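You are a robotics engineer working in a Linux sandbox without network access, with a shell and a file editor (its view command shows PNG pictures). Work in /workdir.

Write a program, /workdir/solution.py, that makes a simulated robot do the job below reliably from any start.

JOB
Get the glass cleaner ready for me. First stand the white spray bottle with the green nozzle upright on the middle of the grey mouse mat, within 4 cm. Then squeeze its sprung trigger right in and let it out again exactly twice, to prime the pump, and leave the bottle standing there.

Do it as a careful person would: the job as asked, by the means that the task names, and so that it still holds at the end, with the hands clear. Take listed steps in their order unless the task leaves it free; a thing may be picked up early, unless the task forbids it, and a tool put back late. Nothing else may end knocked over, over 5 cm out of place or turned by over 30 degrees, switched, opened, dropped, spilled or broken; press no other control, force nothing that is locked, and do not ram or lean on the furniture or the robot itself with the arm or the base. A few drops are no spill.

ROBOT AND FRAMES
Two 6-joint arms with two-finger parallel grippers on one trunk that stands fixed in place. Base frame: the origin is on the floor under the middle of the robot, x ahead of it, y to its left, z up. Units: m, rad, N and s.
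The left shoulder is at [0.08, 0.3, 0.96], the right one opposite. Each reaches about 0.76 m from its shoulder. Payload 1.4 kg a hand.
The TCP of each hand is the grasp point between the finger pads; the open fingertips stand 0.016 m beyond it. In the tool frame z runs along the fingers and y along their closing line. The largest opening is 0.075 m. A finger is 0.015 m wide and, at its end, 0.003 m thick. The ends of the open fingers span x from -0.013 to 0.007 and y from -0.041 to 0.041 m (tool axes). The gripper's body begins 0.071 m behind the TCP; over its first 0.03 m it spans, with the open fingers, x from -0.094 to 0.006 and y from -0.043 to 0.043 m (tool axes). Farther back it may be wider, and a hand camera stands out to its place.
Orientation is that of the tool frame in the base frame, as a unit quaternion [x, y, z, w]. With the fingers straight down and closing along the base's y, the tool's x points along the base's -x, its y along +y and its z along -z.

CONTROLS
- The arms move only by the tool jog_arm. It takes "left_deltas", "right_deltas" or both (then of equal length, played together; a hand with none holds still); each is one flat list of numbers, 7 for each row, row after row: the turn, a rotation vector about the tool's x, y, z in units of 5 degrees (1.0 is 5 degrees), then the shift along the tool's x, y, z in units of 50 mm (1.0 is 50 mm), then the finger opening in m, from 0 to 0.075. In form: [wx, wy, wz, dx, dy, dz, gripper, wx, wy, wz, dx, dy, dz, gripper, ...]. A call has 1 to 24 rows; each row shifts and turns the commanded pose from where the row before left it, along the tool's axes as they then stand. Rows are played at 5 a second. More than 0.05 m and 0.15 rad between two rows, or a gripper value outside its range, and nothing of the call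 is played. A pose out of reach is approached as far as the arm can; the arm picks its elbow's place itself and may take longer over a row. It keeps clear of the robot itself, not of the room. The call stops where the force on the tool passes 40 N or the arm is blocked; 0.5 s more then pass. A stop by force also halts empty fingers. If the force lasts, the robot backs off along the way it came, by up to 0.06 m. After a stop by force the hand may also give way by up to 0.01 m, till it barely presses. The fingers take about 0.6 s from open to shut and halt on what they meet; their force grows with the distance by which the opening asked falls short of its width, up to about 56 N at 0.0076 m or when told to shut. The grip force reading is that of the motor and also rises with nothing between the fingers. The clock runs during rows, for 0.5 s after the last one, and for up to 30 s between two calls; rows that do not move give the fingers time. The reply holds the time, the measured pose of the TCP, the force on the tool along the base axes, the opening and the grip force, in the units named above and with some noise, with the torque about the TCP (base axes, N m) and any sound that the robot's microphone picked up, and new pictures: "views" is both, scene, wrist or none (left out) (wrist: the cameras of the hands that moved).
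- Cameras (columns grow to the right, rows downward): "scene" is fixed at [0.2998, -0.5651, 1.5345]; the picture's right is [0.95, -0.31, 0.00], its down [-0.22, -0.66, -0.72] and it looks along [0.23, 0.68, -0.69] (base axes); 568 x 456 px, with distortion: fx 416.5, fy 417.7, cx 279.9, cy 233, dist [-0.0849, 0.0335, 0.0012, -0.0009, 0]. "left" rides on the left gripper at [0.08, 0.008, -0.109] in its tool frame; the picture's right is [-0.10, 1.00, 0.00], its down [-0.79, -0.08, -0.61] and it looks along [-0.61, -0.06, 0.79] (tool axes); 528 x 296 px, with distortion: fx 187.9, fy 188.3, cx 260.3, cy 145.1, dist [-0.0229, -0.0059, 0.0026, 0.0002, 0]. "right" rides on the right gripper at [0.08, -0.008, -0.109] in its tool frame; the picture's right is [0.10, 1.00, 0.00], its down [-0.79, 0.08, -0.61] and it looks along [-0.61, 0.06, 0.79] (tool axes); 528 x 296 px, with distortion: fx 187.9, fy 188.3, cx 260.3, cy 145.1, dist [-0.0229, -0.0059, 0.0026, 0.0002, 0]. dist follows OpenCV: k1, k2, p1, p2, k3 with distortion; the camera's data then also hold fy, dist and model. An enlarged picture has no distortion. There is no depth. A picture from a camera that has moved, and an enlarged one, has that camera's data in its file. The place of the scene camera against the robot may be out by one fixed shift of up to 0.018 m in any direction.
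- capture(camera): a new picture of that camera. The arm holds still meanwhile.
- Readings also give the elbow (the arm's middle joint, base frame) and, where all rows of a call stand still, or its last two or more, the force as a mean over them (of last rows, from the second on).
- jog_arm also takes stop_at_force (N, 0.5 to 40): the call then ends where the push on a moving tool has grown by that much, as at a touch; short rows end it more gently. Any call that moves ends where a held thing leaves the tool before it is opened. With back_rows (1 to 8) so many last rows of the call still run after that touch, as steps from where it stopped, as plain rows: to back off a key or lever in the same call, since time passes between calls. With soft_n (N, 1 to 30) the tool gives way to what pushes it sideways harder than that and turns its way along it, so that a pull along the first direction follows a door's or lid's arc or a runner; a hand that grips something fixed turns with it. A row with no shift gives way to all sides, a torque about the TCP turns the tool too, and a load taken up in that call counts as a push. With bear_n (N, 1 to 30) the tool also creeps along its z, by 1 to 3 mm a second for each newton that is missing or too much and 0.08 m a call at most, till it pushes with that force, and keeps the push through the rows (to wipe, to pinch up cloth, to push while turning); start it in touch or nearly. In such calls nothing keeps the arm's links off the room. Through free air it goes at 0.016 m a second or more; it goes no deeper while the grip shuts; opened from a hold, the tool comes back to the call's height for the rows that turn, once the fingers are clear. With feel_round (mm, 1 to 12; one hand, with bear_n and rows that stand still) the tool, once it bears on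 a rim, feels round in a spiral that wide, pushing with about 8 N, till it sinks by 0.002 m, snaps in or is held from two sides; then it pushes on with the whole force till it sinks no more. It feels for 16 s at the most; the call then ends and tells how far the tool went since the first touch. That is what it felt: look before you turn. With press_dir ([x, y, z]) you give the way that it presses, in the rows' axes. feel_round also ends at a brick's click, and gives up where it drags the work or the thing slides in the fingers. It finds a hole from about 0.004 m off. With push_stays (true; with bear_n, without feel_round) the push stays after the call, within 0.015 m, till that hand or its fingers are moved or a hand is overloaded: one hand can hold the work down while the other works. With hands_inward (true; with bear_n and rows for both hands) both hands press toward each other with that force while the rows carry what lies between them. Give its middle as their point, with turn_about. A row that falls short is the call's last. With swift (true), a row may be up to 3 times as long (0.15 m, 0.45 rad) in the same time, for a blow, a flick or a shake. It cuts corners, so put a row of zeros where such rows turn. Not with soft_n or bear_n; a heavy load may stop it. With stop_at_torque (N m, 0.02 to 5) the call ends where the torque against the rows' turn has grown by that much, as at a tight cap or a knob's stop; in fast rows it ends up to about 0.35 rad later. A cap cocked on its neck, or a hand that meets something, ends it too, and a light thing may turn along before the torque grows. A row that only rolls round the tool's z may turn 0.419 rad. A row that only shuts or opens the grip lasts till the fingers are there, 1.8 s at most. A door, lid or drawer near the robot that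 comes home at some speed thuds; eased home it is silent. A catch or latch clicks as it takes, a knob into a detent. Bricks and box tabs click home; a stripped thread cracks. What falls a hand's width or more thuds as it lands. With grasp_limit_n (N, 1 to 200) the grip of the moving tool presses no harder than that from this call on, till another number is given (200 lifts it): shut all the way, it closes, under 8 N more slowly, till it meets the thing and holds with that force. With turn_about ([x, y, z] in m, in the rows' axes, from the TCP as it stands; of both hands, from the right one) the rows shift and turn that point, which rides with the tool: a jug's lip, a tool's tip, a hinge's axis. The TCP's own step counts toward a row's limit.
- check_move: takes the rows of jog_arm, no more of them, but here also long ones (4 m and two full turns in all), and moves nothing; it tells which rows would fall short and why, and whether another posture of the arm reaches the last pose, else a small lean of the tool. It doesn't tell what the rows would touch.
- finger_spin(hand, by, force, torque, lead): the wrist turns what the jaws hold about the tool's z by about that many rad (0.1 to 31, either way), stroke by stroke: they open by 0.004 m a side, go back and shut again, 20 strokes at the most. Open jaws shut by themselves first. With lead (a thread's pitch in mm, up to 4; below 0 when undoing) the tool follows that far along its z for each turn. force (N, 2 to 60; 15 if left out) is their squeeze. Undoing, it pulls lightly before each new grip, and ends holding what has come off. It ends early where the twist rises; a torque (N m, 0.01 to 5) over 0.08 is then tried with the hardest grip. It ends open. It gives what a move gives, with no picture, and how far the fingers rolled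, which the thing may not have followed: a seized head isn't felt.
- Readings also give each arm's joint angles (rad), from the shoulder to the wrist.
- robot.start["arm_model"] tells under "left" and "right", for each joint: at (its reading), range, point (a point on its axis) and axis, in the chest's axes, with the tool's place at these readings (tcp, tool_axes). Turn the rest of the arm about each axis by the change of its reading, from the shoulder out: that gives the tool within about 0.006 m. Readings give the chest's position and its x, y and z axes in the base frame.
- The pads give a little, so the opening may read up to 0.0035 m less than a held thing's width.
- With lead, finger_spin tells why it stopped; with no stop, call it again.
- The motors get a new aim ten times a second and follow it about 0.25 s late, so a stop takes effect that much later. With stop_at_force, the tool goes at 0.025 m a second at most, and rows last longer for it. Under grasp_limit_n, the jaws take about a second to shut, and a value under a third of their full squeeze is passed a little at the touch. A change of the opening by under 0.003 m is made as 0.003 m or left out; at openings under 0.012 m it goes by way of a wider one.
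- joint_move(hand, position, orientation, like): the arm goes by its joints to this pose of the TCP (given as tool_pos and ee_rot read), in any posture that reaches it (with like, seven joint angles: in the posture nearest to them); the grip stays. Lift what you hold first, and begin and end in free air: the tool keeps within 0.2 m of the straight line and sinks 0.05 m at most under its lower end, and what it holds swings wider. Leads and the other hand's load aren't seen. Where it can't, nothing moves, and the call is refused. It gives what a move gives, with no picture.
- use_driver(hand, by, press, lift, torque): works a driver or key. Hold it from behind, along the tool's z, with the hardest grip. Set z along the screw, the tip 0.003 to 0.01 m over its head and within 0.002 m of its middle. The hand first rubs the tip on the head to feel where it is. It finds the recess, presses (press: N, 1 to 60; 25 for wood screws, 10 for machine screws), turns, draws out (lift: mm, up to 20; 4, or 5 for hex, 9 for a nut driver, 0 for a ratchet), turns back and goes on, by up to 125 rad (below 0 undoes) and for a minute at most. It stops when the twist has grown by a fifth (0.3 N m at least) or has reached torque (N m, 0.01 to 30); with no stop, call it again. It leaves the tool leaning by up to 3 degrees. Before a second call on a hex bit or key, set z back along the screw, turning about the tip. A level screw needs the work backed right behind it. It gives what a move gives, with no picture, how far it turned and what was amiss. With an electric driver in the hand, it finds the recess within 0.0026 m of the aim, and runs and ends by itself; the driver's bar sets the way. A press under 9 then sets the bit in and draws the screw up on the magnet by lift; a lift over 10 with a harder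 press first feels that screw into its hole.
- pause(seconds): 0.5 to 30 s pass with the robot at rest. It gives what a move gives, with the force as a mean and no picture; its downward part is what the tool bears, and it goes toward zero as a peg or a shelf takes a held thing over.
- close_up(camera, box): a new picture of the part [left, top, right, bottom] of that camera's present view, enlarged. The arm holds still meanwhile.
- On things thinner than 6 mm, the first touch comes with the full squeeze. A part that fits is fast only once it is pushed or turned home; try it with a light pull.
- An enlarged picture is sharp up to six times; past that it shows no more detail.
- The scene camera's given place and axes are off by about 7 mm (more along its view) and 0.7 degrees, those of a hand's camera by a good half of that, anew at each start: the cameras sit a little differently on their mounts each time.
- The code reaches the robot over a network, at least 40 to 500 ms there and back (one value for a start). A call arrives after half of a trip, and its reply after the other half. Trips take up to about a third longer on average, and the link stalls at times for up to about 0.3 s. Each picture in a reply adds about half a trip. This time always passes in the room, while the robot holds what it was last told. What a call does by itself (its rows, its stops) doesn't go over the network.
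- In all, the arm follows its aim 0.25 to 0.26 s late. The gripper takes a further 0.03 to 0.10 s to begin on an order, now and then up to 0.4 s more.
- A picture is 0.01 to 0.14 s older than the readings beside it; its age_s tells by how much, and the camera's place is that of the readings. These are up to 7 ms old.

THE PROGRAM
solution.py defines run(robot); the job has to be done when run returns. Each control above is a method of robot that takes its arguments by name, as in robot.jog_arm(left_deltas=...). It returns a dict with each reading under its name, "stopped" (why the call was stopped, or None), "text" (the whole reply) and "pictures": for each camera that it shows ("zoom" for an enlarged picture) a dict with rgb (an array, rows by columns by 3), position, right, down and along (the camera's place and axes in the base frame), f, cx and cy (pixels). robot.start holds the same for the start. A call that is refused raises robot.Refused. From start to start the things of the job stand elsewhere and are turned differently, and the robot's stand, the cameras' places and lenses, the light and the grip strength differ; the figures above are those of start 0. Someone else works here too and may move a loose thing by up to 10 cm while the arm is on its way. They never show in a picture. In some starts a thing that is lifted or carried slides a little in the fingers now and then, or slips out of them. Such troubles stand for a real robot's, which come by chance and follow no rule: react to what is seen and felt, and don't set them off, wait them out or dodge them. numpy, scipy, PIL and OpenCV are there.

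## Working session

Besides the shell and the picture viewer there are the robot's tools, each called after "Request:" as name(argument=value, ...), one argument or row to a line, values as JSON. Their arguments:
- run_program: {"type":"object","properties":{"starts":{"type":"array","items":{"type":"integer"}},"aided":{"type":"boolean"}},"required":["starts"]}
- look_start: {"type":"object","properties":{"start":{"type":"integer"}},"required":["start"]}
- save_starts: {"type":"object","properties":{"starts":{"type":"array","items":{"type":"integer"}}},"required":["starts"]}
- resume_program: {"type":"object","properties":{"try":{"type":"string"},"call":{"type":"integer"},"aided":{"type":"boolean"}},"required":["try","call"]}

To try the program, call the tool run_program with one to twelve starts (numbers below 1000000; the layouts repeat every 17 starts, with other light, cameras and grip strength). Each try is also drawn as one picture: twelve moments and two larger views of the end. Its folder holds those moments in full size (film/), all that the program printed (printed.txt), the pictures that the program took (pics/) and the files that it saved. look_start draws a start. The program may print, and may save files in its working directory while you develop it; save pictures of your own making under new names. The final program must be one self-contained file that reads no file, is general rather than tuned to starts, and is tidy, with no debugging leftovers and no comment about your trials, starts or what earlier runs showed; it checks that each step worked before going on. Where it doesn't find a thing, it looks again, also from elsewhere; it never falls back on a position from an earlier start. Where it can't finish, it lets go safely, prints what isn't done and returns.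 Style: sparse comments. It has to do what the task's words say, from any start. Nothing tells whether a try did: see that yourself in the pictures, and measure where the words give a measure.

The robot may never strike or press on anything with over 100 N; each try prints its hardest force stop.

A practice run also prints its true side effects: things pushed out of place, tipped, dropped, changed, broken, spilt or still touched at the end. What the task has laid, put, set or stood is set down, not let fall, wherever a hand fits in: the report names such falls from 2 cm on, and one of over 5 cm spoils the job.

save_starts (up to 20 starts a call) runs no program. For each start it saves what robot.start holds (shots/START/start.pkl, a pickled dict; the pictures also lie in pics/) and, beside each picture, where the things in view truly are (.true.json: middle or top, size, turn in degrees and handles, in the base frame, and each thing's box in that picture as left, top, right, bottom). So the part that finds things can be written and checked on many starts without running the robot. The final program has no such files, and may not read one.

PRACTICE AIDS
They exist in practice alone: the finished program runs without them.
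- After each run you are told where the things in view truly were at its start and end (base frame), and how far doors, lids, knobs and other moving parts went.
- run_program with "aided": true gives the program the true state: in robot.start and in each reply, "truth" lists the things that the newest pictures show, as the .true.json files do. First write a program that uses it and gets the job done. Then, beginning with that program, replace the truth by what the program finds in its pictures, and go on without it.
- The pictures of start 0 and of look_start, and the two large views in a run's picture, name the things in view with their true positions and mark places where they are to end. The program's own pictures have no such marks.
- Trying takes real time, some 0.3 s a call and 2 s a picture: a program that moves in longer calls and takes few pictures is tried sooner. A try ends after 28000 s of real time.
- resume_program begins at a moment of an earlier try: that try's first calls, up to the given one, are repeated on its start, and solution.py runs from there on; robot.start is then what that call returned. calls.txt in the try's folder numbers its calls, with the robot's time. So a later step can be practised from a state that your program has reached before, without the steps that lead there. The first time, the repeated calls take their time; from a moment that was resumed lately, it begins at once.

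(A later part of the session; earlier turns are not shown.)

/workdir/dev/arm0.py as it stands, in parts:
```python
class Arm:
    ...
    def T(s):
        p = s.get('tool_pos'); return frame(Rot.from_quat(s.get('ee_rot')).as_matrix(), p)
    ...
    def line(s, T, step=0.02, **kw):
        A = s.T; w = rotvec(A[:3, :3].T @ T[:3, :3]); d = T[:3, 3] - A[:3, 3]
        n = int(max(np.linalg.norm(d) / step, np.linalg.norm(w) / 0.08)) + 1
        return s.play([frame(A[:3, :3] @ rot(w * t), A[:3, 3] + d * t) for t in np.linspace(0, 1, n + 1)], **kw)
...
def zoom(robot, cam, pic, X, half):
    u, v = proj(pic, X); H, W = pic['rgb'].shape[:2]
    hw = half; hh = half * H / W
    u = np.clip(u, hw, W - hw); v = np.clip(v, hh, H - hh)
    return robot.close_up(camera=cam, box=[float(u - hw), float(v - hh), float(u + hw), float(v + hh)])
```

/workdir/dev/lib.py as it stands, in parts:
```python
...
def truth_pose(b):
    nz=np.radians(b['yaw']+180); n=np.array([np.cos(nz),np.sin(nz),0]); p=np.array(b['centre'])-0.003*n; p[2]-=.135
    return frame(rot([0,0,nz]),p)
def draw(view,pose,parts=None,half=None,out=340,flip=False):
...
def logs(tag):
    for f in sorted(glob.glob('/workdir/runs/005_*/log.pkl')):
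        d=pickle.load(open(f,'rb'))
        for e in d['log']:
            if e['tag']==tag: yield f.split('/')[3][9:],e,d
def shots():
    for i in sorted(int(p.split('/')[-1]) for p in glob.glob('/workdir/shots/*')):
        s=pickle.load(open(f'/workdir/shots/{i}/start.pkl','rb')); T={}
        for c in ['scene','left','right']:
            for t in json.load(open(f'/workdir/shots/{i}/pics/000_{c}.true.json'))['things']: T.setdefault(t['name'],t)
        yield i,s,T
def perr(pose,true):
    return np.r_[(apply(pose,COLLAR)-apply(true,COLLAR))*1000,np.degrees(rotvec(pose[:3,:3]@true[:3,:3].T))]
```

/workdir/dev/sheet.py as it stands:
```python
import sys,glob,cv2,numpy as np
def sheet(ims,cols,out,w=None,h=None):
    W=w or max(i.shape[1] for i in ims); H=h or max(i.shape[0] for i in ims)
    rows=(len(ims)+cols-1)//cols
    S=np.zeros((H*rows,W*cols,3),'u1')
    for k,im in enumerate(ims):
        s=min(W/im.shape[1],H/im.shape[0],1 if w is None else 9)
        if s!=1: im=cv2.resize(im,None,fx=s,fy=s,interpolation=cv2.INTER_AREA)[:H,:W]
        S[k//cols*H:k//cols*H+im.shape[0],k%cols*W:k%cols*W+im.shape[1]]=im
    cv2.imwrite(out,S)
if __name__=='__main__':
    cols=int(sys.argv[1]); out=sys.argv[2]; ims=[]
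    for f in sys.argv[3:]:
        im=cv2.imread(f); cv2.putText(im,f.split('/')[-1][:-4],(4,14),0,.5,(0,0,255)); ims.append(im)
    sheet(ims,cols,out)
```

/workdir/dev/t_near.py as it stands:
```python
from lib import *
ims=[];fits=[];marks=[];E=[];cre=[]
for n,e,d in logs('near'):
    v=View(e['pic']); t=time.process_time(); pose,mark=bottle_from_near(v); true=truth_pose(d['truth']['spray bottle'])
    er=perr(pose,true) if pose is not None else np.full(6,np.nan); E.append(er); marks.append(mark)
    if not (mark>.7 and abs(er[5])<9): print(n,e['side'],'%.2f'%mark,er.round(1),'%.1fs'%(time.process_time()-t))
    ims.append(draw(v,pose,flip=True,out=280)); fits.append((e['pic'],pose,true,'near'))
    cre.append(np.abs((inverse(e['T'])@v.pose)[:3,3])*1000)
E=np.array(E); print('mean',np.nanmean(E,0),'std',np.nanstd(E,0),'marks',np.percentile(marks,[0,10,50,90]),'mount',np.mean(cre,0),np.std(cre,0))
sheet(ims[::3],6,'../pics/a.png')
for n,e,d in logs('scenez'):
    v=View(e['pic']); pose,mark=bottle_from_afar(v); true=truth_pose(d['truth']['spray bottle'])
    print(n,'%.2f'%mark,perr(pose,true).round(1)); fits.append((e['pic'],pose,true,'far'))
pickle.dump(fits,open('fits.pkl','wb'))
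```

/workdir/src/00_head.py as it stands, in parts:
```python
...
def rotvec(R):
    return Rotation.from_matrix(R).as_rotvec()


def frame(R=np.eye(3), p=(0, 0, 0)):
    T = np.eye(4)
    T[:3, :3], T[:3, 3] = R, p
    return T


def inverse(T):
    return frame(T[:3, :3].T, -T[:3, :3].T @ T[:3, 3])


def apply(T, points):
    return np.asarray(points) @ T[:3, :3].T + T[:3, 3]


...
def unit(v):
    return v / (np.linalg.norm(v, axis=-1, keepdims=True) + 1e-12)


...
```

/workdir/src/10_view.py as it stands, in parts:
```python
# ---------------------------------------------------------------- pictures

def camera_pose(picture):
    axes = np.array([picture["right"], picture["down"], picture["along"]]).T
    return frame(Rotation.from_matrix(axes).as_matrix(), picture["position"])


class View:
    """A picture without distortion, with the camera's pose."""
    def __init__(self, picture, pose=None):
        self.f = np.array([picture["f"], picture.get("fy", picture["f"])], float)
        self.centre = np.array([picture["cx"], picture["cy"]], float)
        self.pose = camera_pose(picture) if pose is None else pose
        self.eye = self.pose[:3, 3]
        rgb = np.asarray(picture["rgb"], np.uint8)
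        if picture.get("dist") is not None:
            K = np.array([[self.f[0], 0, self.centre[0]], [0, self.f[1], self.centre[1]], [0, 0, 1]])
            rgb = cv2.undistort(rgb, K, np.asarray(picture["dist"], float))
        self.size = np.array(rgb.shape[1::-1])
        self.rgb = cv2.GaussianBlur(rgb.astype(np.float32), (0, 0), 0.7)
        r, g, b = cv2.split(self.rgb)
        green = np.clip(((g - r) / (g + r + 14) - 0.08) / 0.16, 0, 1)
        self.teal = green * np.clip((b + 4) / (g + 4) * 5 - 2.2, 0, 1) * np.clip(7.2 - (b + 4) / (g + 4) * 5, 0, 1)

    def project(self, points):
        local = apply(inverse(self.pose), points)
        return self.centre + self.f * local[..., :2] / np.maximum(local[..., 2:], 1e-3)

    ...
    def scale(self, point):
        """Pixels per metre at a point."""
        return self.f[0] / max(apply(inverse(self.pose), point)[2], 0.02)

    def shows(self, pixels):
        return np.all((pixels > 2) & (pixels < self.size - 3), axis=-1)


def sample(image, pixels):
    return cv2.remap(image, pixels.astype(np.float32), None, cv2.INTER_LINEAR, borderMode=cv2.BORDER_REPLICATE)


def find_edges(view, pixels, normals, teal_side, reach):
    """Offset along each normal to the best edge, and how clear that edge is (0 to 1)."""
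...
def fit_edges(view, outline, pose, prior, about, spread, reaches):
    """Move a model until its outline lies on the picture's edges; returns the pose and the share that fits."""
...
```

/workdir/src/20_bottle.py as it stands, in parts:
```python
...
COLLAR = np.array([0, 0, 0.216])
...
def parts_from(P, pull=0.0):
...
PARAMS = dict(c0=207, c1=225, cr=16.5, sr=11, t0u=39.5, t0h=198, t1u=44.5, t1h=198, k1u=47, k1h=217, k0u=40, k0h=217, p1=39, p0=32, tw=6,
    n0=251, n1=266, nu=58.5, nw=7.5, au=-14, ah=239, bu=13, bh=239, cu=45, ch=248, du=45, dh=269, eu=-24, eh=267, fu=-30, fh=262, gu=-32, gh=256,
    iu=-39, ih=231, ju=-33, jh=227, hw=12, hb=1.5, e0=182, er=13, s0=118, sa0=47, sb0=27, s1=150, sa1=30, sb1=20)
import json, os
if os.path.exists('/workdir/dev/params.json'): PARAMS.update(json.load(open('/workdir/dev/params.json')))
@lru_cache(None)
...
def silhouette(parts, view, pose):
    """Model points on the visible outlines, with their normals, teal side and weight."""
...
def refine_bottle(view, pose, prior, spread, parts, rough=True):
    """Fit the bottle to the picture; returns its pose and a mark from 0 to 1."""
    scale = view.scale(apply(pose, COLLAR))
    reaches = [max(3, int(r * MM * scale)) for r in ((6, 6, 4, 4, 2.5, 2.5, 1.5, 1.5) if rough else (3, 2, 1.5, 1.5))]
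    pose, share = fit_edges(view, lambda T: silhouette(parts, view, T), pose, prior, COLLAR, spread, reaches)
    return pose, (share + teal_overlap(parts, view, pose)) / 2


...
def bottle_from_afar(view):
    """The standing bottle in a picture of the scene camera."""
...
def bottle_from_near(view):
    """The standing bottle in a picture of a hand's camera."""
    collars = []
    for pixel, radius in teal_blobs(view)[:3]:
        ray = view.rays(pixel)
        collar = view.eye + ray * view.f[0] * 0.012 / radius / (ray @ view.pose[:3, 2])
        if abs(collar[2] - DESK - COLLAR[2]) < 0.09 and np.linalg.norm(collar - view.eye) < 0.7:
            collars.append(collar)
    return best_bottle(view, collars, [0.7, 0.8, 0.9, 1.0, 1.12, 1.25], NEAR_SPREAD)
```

View /workdir/pics/a.png

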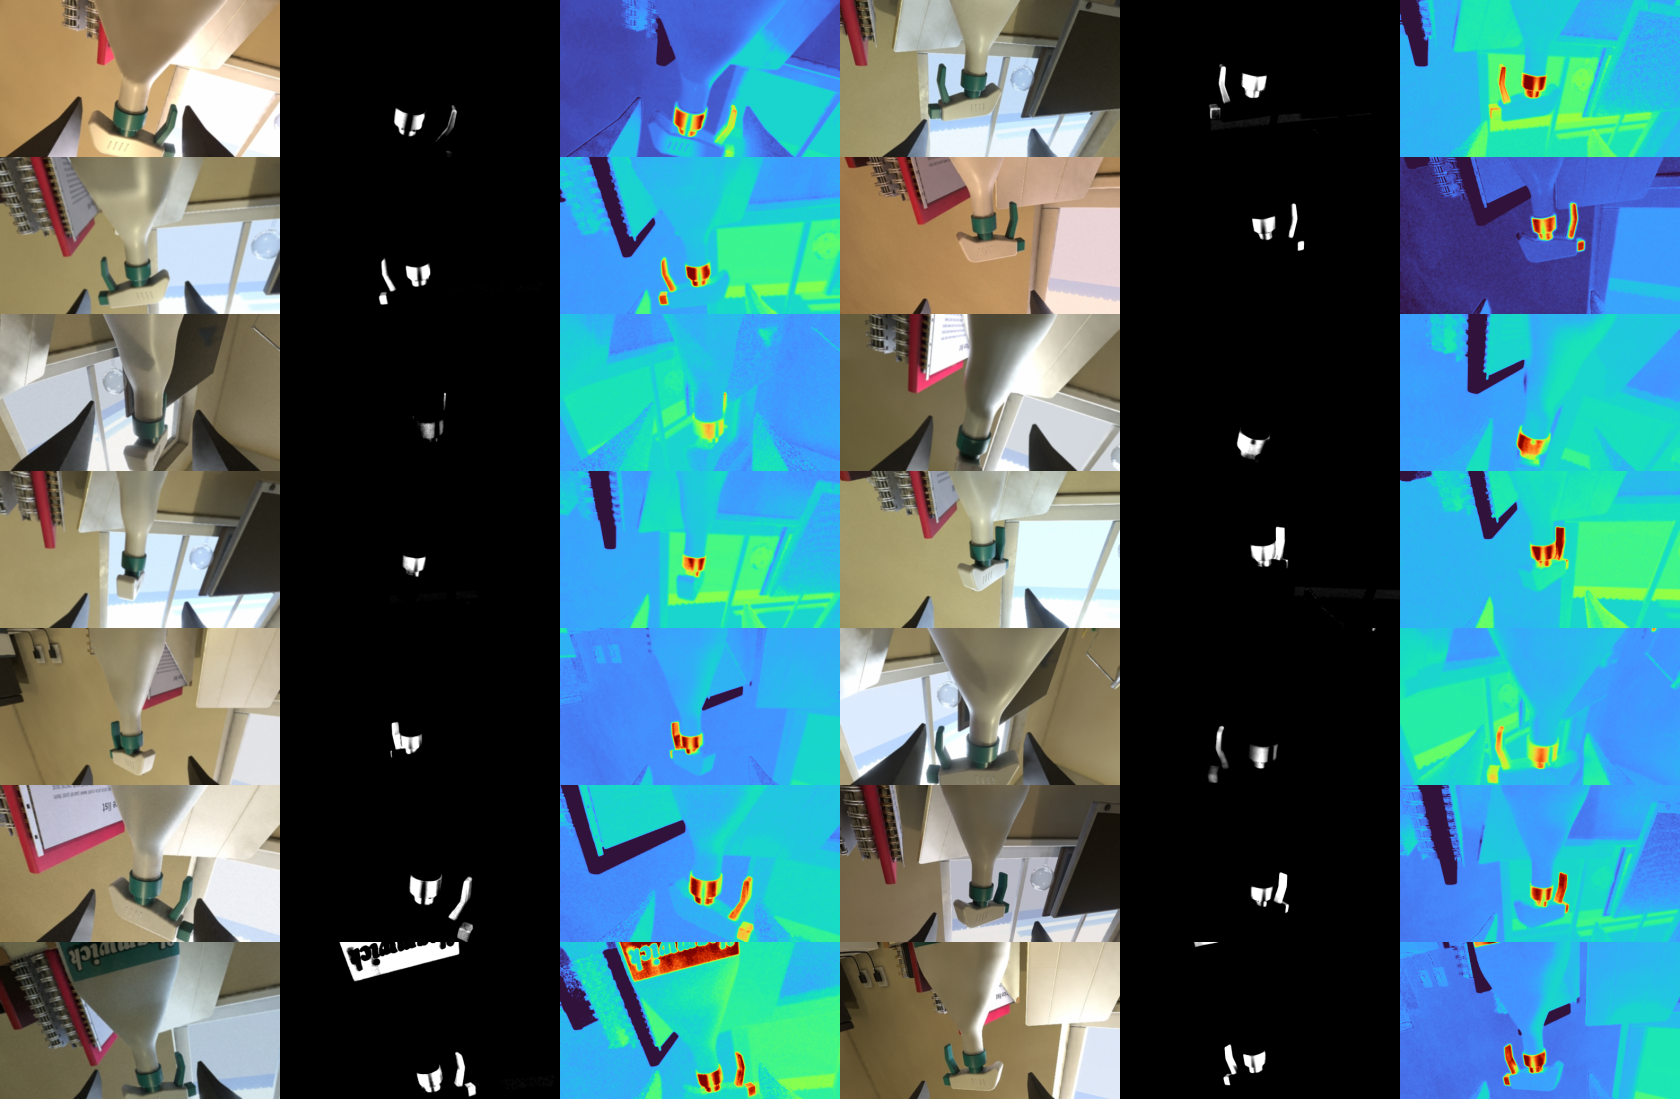

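```bash
cd /workdir/dev; cat > t_teal.py <<'EOF'
from lib import *
ims=[]
L=list(logs('near'))[1::4]+list(logs('scenez'))[::3]
for n,e,d in L:
    v=View(e['pic']); r,g,b=cv2.split(np.log(v.rgb+10))
    o=[v.rgb[...,::-1].astype('u1')]
    for k in (.25,.4):
        x=g-(1-k)*r-k*b; x-=np.median(x)
        o.append(cv2.applyColorMap(np.clip((x+.1)/.5*255,0,255).astype('u1'),cv2.COLORMAP_TURBO))
    ims.append(cv2.resize(np.hstack(o),(840,157),interpolation=cv2.INTER_AREA))
sheet(ims,2,'../pics/a.png',840,157)
EOF
python3 t_teal.py
```

```text
(no output)
```

View /workdir/pics/a.png

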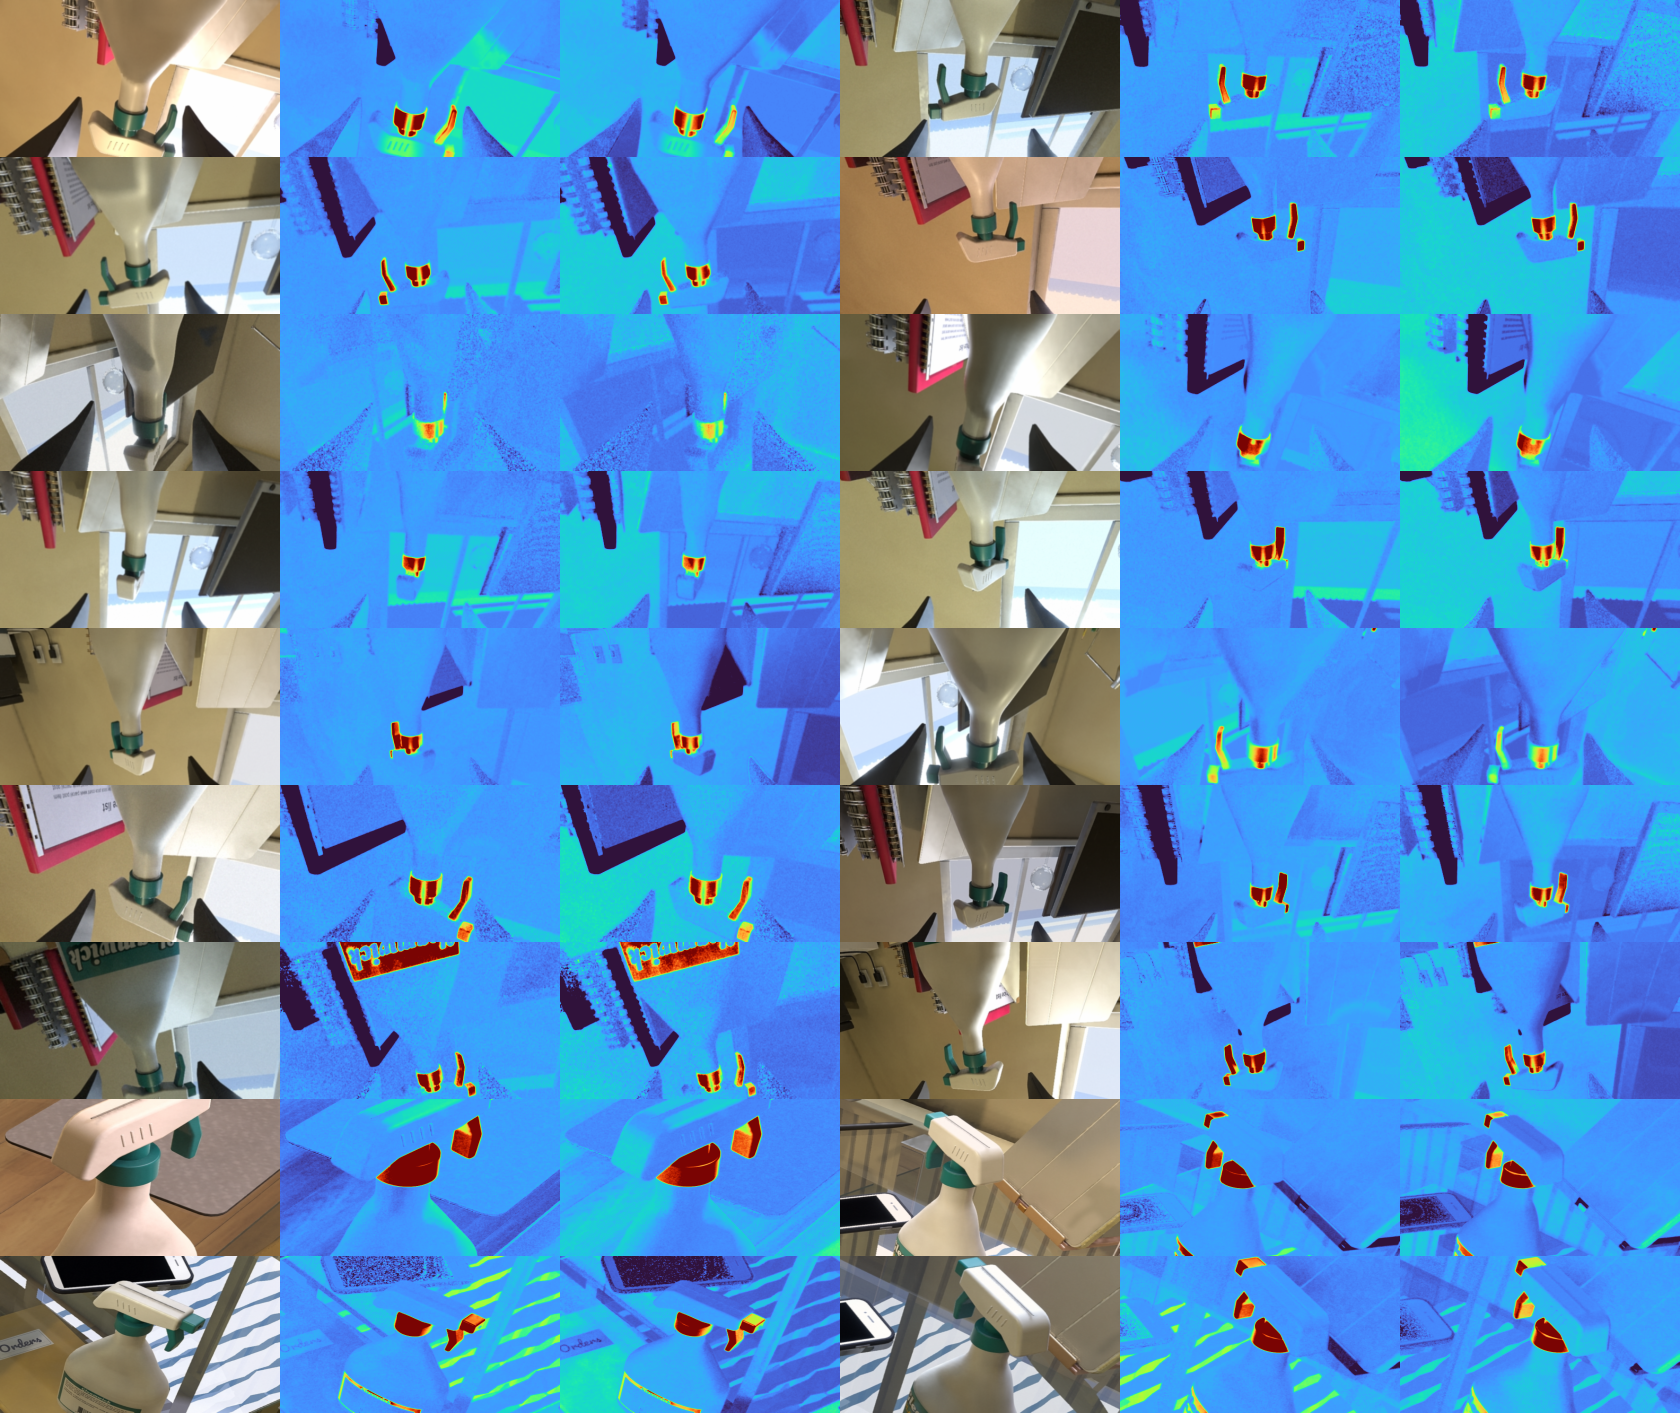

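```bash
cd /workdir/dev; python3 - <<'EOF'
s=open('../src/10_view.py').read()
a=s.index("        r, g, b = cv2.split(self.rgb)"); b=s.index("    def project")
s=s[:a]+'''        r, g, b = cv2.split(np.log(self.rgb + 10))
        green = [g - (1 - k) * r - k * b for k in (0.22, 0.42)]
        green = np.minimum(*(x - np.median(x) for x in green))
        self.teal = np.clip((green - 0.04) / 0.12, 0, 1) * (self.rgb[..., 0] < 225)

'''+s[b:]
open('../src/10_view.py','w').write(s)
s=open('../src/20_bottle.py').read()
s=s.replace("view.f[0] * 0.012 / radius","view.f[0] * 0.011 / radius").replace("< 0.09 and np.linalg.norm(collar - view.eye) < 0.7","< 0.15 and np.linalg.norm(collar - view.eye) < 0.8").replace("[0.7, 0.8, 0.9, 1.0, 1.12, 1.25]","1.12 ** np.arange(-3, 7)")
open('../src/20_bottle.py','w').write(s)
EOF
python3 t_near.py | head -30
cat > fitmodel.py <<'EOF'
from lib import *
import lib
fits=[f for f in pickle.load(open('fits.pkl','rb')) if f[1] is not None and abs(perr(f[1],f[2])[5])<10 and np.linalg.norm(perr(f[1],f[2])[:3])<45]
o=pickle.load(open('../runs/003_start1/zoom.pkl','rb')); tr=truth_pose(dict(yaw=174,centre=[0.654,-0.092,0.935]))
for k in (0,1):
    p=o[k]['pictures']['zoom']; fits.append((p,bottle_from_afar(View(p))[0],tr,'far'))
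views=[View(f[0]) for f in fits]; poses=[f[1] for f in fits]
P=dict(PARAMS); names=[k for k in P if k not in ('s0','sa0','sb0')]; P0=np.array([P[k] for k in names],float)
def support(part,view,pose,px,n):
    return ((view.project(apply(pose,part.points))[None]-px[:,None])*n[:,None]).sum(-1).max(1)
for it in range(7):
    parts=parts_from(P); pert=[parts_from({**P,k:P[k]+.2}) for k in names]
    H=np.eye(len(names))/2.**2; g=(P0-np.array([P[k] for k in names]))/2.**2; rs=[]
    for i,(v,f) in enumerate(zip(views,fits)):
        spread=np.array([.012]*3+[3*DEG]*3) if f[3]=='near' else np.array([.012]*3+[.7*DEG]*3)
        poses[i],mk=refine_bottle(v,poses[i],f[2],spread,parts,rough=False); T=poses[i]
        pts,n,side,w=silhouette(parts,v,T); px=v.project(apply(T,pts)); sc=v.scale(apply(T,COLLAR))
        off,cl=find_edges(v,px,n,side,max(4,int(2.5*MM*sc)))
        S=np.array([support(p,v,T,px,n) for p in parts])
        ins=np.array([np.abs((pts@p.planes[:,:3].T+p.planes[:,3]).max(1)) for p in parts])
        own=(np.abs(S)+ins*sc).argmin(0)
        Jp=np.zeros((len(px),len(names)))
        for j,pp in enumerate(pert):
            for a,(p,q) in enumerate(zip(parts,pp)):
                if p.points.shape!=q.points.shape or not np.allclose(p.points,q.points):
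                    m=own==a
                    if m.any(): Jp[m,j]=(support(q,v,T,px[m],n[m])-S[a,m])/.2
        W=apply(T,pts); sl=np.stack([((v.project(W+1e-5*e)-px)*n).sum(1) for e in np.eye(3)],1)/1e-5
        J=np.hstack([sl,np.cross(W-apply(T,COLLAR),sl)])
        ww=.3*cl/(1+(off/(.7*MM*sc))**2)
        drift=np.r_[apply(f[2],COLLAR)-apply(T,COLLAR),rotvec(f[2][:3,:3]@T[:3,:3].T)]
        A=(J.T*ww)@J+np.diag(spread**-2.); B=(J.T*ww)@Jp; ga=(J.T*ww)@off+drift/spread**2
        H+=(Jp.T*ww)@Jp-B.T@np.linalg.solve(A,B); g+=(Jp.T*ww)@off-B.T@np.linalg.solve(A,ga); rs.append(mk)
    # the head's top is at 270
    j=names.index('dh'); H[j,j]+=100; g[j]+=100*(269.7-P['dh'])
    d=np.linalg.solve(H+np.eye(len(names))*.5,g)
    for k,x in zip(names,d): P[k]=float(P[k]+x)
    print(it,np.mean(rs),np.abs(d).max())
print({k:round(v,1) for k,v in P.items()}); json.dump(P,open('params.json','w'))
for kind in ('near','far'):
    E=np.array([np.r_[perr(p,f[2]),1000*(np.linalg.norm(apply(p,COLLAR)-v.eye)-np.linalg.norm(apply(f[2],COLLAR)-v.eye))] for p,f,v in zip(poses,fits,views) if f[3]==kind]); print(kind,len(E),E.mean(0),E.std(0))
sheet([draw(v,p,parts_from(P),flip=f[3]=='near',out=420) for v,p,f in list(zip(views,poses,fits))[::-8]][:8],4,'../pics/a.png')
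EOF
time python3 fitmodel.py
```

```text
10 right 0.64 [-12.8  -4.1  16.1   2.6  -2.1   3.7] 1.1s
10 right 0.56 [ 8.  26.4 41.4  1.2 -3.  -1. ] 1.0s
11 right 0.68 [ 12.1  -1.2 -12.7  -0.7   4.9  -1.2] 1.5s
14 right 0.70 [ 3.3  6.  29.   2.1 -2.9  3.5] 1.3s
14 right 0.00 [nan nan nan nan nan nan] 0.0s
15 right 0.52 [ 16.6  58.8  52.4   0.1  -3.  -14.2] 1.0s
16 right 0.67 [-11.   -0.4  28.7   4.6  -4.    1.3] 1.0s
16 right 0.61 [-10.9   4.7  26.7   2.4  -2.7  -1.5] 0.8s
3 right 0.68 [10.1 -4.3  2.   1.8  0.8 -1.3] 1.4s
3 right 0.51 [20.5 11.1  7.8 -2.4  2.  -3.5] 1.0s
4 right 0.52 [15.7  3.4 -2.  -1.   3.1 -2.8] 1.4s
5 right 0.54 [-9.1 -2.8 20.   1.2 -2.3 -4.6] 0.9s
6 right 0.65 [ 3.   3.9  2.1 -1.1 -0.3  0.5] 1.0s
8 right 0.53 [ 28.   51.4  43.9   0.8  -1.2 -25. ] 0.7s
9 right 0.62 [-5.1 -9.4 -1.  -0.4  0.2  0. ] 1.1s
mean [ 1.956  1.515 13.492  0.234 -0.178 -1.265] std [12.035 12.539 18.66   2.457  2.672  4.191] marks [0.    0.547 0.733 0.803] mount [ 81.3     7.894 109.429] [0.366 0.508 0.501]
10 0.77 [ -2.1 -11.4   6.5   1.1   1.6   0.4]
11 0.72 [  7.1 -12.9  -3.4  -1.2  -1.3   0.8]
14 0.70 [-4.3 -1.1 -0.1  0.2 -0.4 -0.3]
15 0.71 [-21.9   1.   -1.5   0.6  -2.5  -0.1]
16 0.74 [-15.1   6.5   1.7   0.4  -0.5   1.3]
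3 0.70 [ 2.6 17.  -7.3 -0.6 -0.8  0.9]
4 0.76 [-1.9  8.4  2.5  0.4 -1.3  0.9]
5 0.72 [  3.4 -11.7   1.8   1.4  -1.4   2.4]
6 0.76 [ 9.5 -2.4 -3.1  1.  -1.5 -1.8]
8 0.73 [ -6.5 -16.1   1.4   0.4  -1.7  -1.1]
9 0.70 [ 7.2 -8.5  1.2 -0.9 -1.8  0.2]
0 0.7353073668583925 1.9886065081312931
1 0.7755948271904461 0.7013004109184781
2 0.787313176536691 0.6041881465015821
3 0.7923646863917292 0.593241528427357
4 0.7915236881744858 0.7670739025432015
5 0.7923006459508054 3.103732693715144
6 0.7917619154870384 1.0964864714607252
{'c0': 207.5, 'c1': 225.6, 'cr': 16.5, 'sr': 10.7, 't0u': 39.4, 't0h': 200.1, 't1u': 43.7, 't1h': 200.7, 'k1u': 47.0, 'k1h': 218.3, 'k0u': 39.6, 'k0h': 219.5, 'p1': 40.5, 'p0': 31.1, 'tw': 6.6, 'n0': 252.2, 'n1': 267.1, 'nu': 57.8, 'nw': 7.8, 'au': -14.9, 'ah': 239.0, 'bu': 11.7, 'bh': 239.6, 'cu': 44.1, 'ch': 250.0, 'du': 42.5, 'dh': 269.6, 'eu': -24.2, 'eh': 265.4, 'fu': -31.5, 'fh': 259.2, 'gu': -34.0, 'gh': 253.0, 'iu': -39.1, 'ih': 229.6, 'ju': -33.5, 'jh': 225.0, 'hw': 11.3, 'hb': -0.3, 'e0': 180.6, 'er': 13.9, 's0': 118, 'sa0': 47, 'sb0': 27, 's1': 150.1, 'sa1': 27.8, 'sb1': 20.0}
near 49 [ 0.356 -1.303  8.678  0.491 -0.406 -0.699  5.236] [10.751  4.856 15.567  2.494  2.14   1.159  6.169]
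far 13 [  4.529  -0.437 -11.941   0.072  -0.174   0.1    10.209] [7.223 8.737 9.587 0.34  0.521 0.421 6.47 ]
real	0m33.915s
user	0m33.833s
sys	0m0.256s
```

View /workdir/pics/a.png

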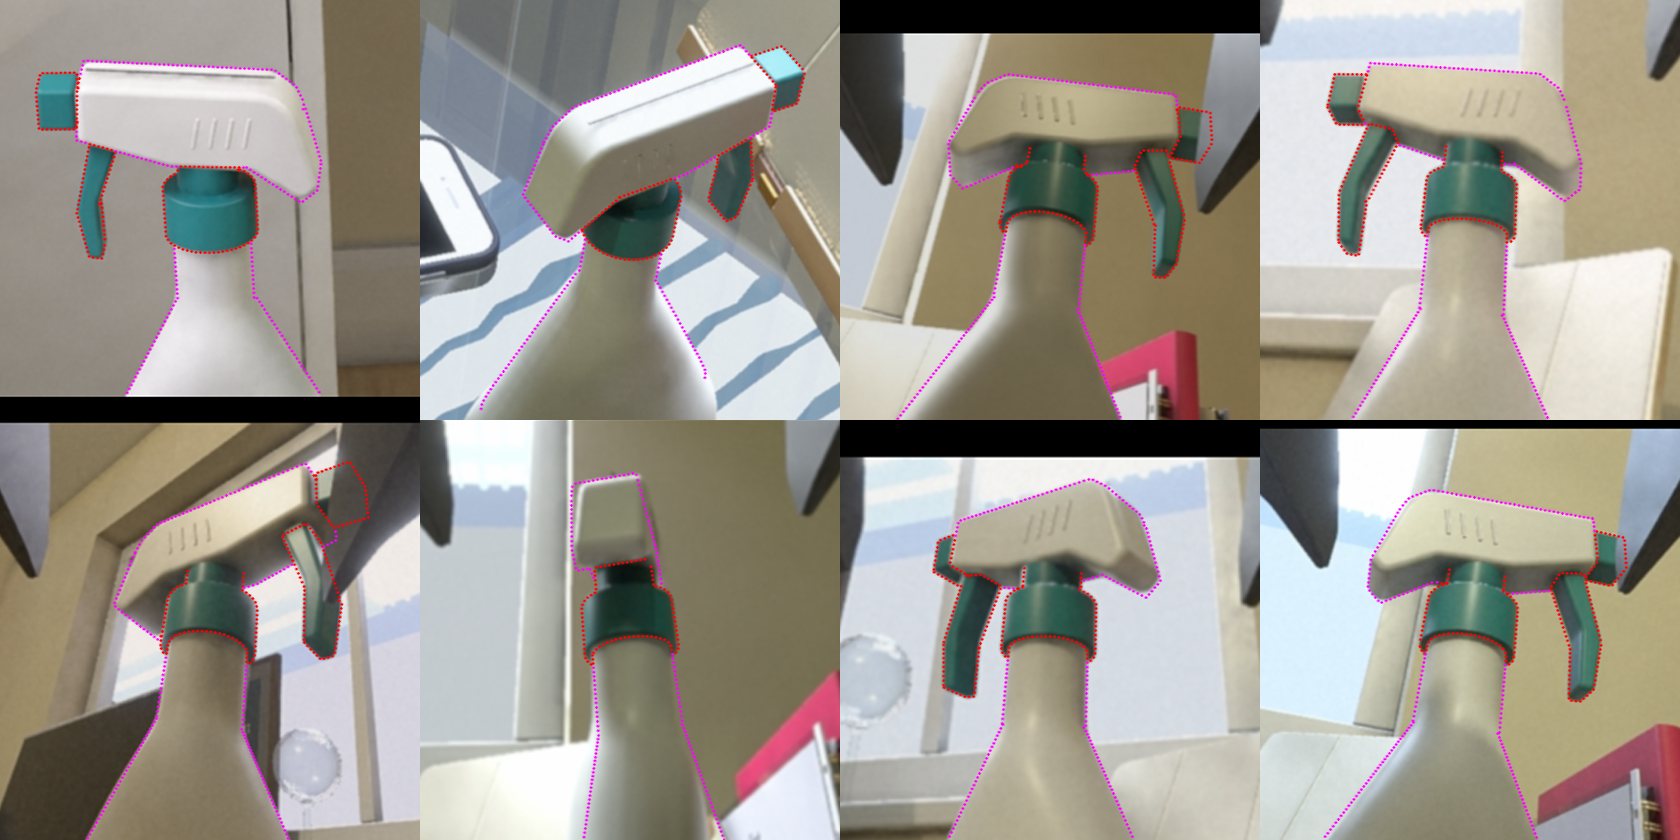

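```bash
cd /workdir/dev; cat > ../src/30_fingers.py <<'EOF'
# ---------------------------------------------------------------- the fingers
# A finger's outline as its camera sees it, in the tool frame, with y counted from the inner face.

#FING
FINGER = np.array([(6.5, 19, -42), (6.5, 11.5, -24), (6.5, 6, -8), (6.5, 4.5, 3), (6.5, 2.8, 15), (6, 0.3, 16), (-4, 0, 16),
                   (-9, 0, 12), (-26, 0, -8), (-43, 0, -28)]) * MM
if os.path.exists('/workdir/dev/finger.json'): FINGER = np.array(json.load(open('/workdir/dev/finger.json')))
#END


def finger_outlines(opening):
    return [(FINGER + [0, opening / 2, 0]) * [1, side, 1] for side in (1, -1)]


def finger_edges(view, pose, opening):
    points, normals = [], []
    for chain, side in zip(finger_outlines(opening), (1, -1)):
        pixels = view.project(apply(pose, chain))
        for i, along in enumerate(np.diff(pixels, axis=0)):
            n = max(2, int(np.linalg.norm(along) / 3))
            points.append(np.linspace(chain[i], chain[i + 1], 2 * n + 1)[1::2])
            normals.append(np.tile(side * unit(along)[::-1] * [1, -1], (n, 1)))
    points, normals = np.vstack(points), np.vstack(normals)
    keep = view.shows(view.project(apply(pose, points)))
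    return points[keep], normals[keep], np.zeros(keep.sum()), np.ones(keep.sum())


def fingers_in(view, opening):
    """Where the fingers are in a view posed in the tool frame, and the share of their outline that fits."""
    points, normals, _, _ = finger_edges(view, np.eye(4), opening)
    pixels, tips = view.project(points), np.array([0, 0, 0.01])
    scale = view.scale(tips)
    light = cv2.GaussianBlur(np.log(view.rgb[..., :2].mean(-1) + 15), (0, 0), 0.4 * MM * scale)
    ticks = np.arange(-12, 12.1, 0.6) * MM * scale
    shifts = np.stack(np.meshgrid(ticks, ticks), -1).reshape(-1, 1, 2)
    outside, inside = (sample(light, pixels + shifts + s * MM * scale * normals) for s in (1, -1))
    shift = shifts[np.tanh(4 * (outside - inside)).mean(1).argmax(), 0]
    pose = frame(p=view.pose[:3, :2] @ shift / scale)
    reaches = [max(3, int(r * MM * scale)) for r in (3, 2.5, 2, 1.5, 1, 1)]
    spread = np.array([0.004] * 3 + [0.4 * DEG] * 3)
    return fit_edges(view, lambda T: finger_edges(view, T, opening), pose, np.eye(4), view.eye, spread, reaches)


EOF
cat > fitfing.py <<'EOF'
from lib import *
import lib
L=[(n,e) for n,e,d in logs('fing')]
Ms={s:[inverse(e['T'])@camera_pose(e['pic']) for n,e in L if e['side']==s] for s in ('left','right')}
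M={s:frame(Rotation.from_matrix([m[:3,:3] for m in v]).mean().as_matrix(),np.mean([m[:3,3] for m in v],0)) for s,v in Ms.items()}
for s in M: print(s,M[s][:3,3]*1000,np.std([m[:3,3] for m in Ms[s]],0)*1000,np.degrees(rotvec(M[s][:3,:3])))
views=[View(e['pic'],M[e['side']]) for n,e in L]
free=[(i,1) for i in range(5)]+[(i,0) for i in range(5,10)]+[(4,2),(5,2),(6,2),(2,2),(5,1)]
F0=lib.FINGER.copy(); spread=np.array([0.003]*3+[0.3*DEG]*3)
for it in range(8):
    H=np.eye(len(free))/(2*MM)**2; g=np.array([F0[f]-lib.FINGER[f] for f in free])/(2*MM)**2; sh=[];E=[]
    for v in views:
        T,s=fingers_in(v,.075); sh.append(s); E.append(np.r_[apply(T,[0,0,0])*1000,np.degrees(rotvec(T[:3,:3]))])
        pts,n,side,w=finger_edges(v,T,.075); px=v.project(apply(T,pts)); off,cl=find_edges(v,px,n,side,6)
        W=apply(T,pts); sl=np.stack([((v.project(W+1e-5*e)-px)*n).sum(1) for e in np.eye(3)],1)/1e-5
        J=np.hstack([sl,np.cross(W-apply(T,v.eye),sl)])
        q=pts.copy(); sg=np.sign(q[:,1]); q[:,1]=np.abs(q[:,1])-.0375; F=lib.FINGER; D=np.diff(F,axis=0)
        t=np.clip(((q[:,None]-F[:-1])*D).sum(-1)/(D*D).sum(-1),0,1); k=np.linalg.norm(F[:-1]+t[...,None]*D-q[:,None],axis=-1).argmin(1); t=t[np.arange(len(k)),k]
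        Jp=np.stack([((k==i)*(1-t)+(k==i-1)*t)*sl[:,a]*(sg if a==1 else 1) for i,a in free],1)
        ww=.3*cl/(1+(off/1.5)**2); drift=np.r_[v.eye-apply(T,v.eye),-rotvec(T[:3,:3])]
        A=(J.T*ww)@J+np.diag(spread**-2.); B=(J.T*ww)@Jp; ga=(J.T*ww)@off+drift/spread**2
        H+=(Jp.T*ww)@Jp-B.T@np.linalg.solve(A,B); g+=(Jp.T*ww)@off-B.T@np.linalg.solve(A,ga)
    d=np.linalg.solve(H,g)
    for f,x in zip(free,d): lib.FINGER[f]+=x
print(np.round(sh,2)); E=np.array(E); print(E[::2].mean(0),E[1::2].mean(0),E.std(0)); print((lib.FINGER*1000).round(1).tolist())
json.dump(lib.FINGER.tolist(),open('finger.json','w'))
ims=[]
for v in [views[i] for i in (0,1,6,16,18,20)]:
    T,s=fingers_in(v,.075); im=v.rgb[...,::-1].astype('u1').copy(); pts,n,_,_=finger_edges(v,T,.075)
    for p,m in zip(v.project(apply(T,pts)),n): cv2.line(im,tuple((p*16).astype(int)),tuple(((p+3*m)*16).astype(int)),(0,0,255),1,cv2.LINE_AA,4)
    ims.append(im)
sheet(ims,3,'../pics/a.png')
EOF
python3 fitfing.py
cat > t_top.py <<'EOF'
from lib import *
ims=[]
S=[(i,s['pictures']['scene']) for i,s,T in shots()]
for i,p in S[17:41]:
    v=View(p); X,Y=np.meshgrid(np.arange(.9,.2,-.0025),np.arange(.6,-.35,-.0035),indexing='ij')
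    im=sample(v.rgb,v.project(np.stack([X,Y,X*0+.803],-1)))[...,::-1].astype('u1').copy(); cv2.putText(im,str(i),(4,20),0,.7,(0,0,255),2); ims.append(im)
sheet(ims,6,'../pics/b.png')
EOF
python3 t_top.py
```

```text
left [  81.13     8.236 -109.406] [0.14  0.703 0.683] [-28.396 -31.363  91.772]
right [  81.514   -8.031 -109.51 ] [0.345 0.288 0.128] [-30.53  -27.731  81.101]
[0.41 0.12 0.1  0.34 0.39 0.29 0.56 0.19 0.55 0.1  0.18 0.12 0.19 0.15 0.61 0.34 0.28 0.16 0.21 0.15 0.4  0.18]
[-1.478 -4.23  -3.919  0.2   -0.034  0.023] [-0.449  4.129 -0.936 -0.147  0.002 -0.047] [8.17  7.269 5.413 0.259 0.176 0.209]
[[6.5, 14.7, -42.0], [6.5, 6.5, -24.0], [6.5, 4.0, -12.0], [6.5, 3.3, 3.0], [6.5, 2.8, 10.6], [4.0, 0.3, 12.1], [-5.4, 0.0, 17.1], [-11.0, 0.0, 12.0], [-24.2, 0.0, -8.0], [-37.2, 0.0, -28.0]]
```

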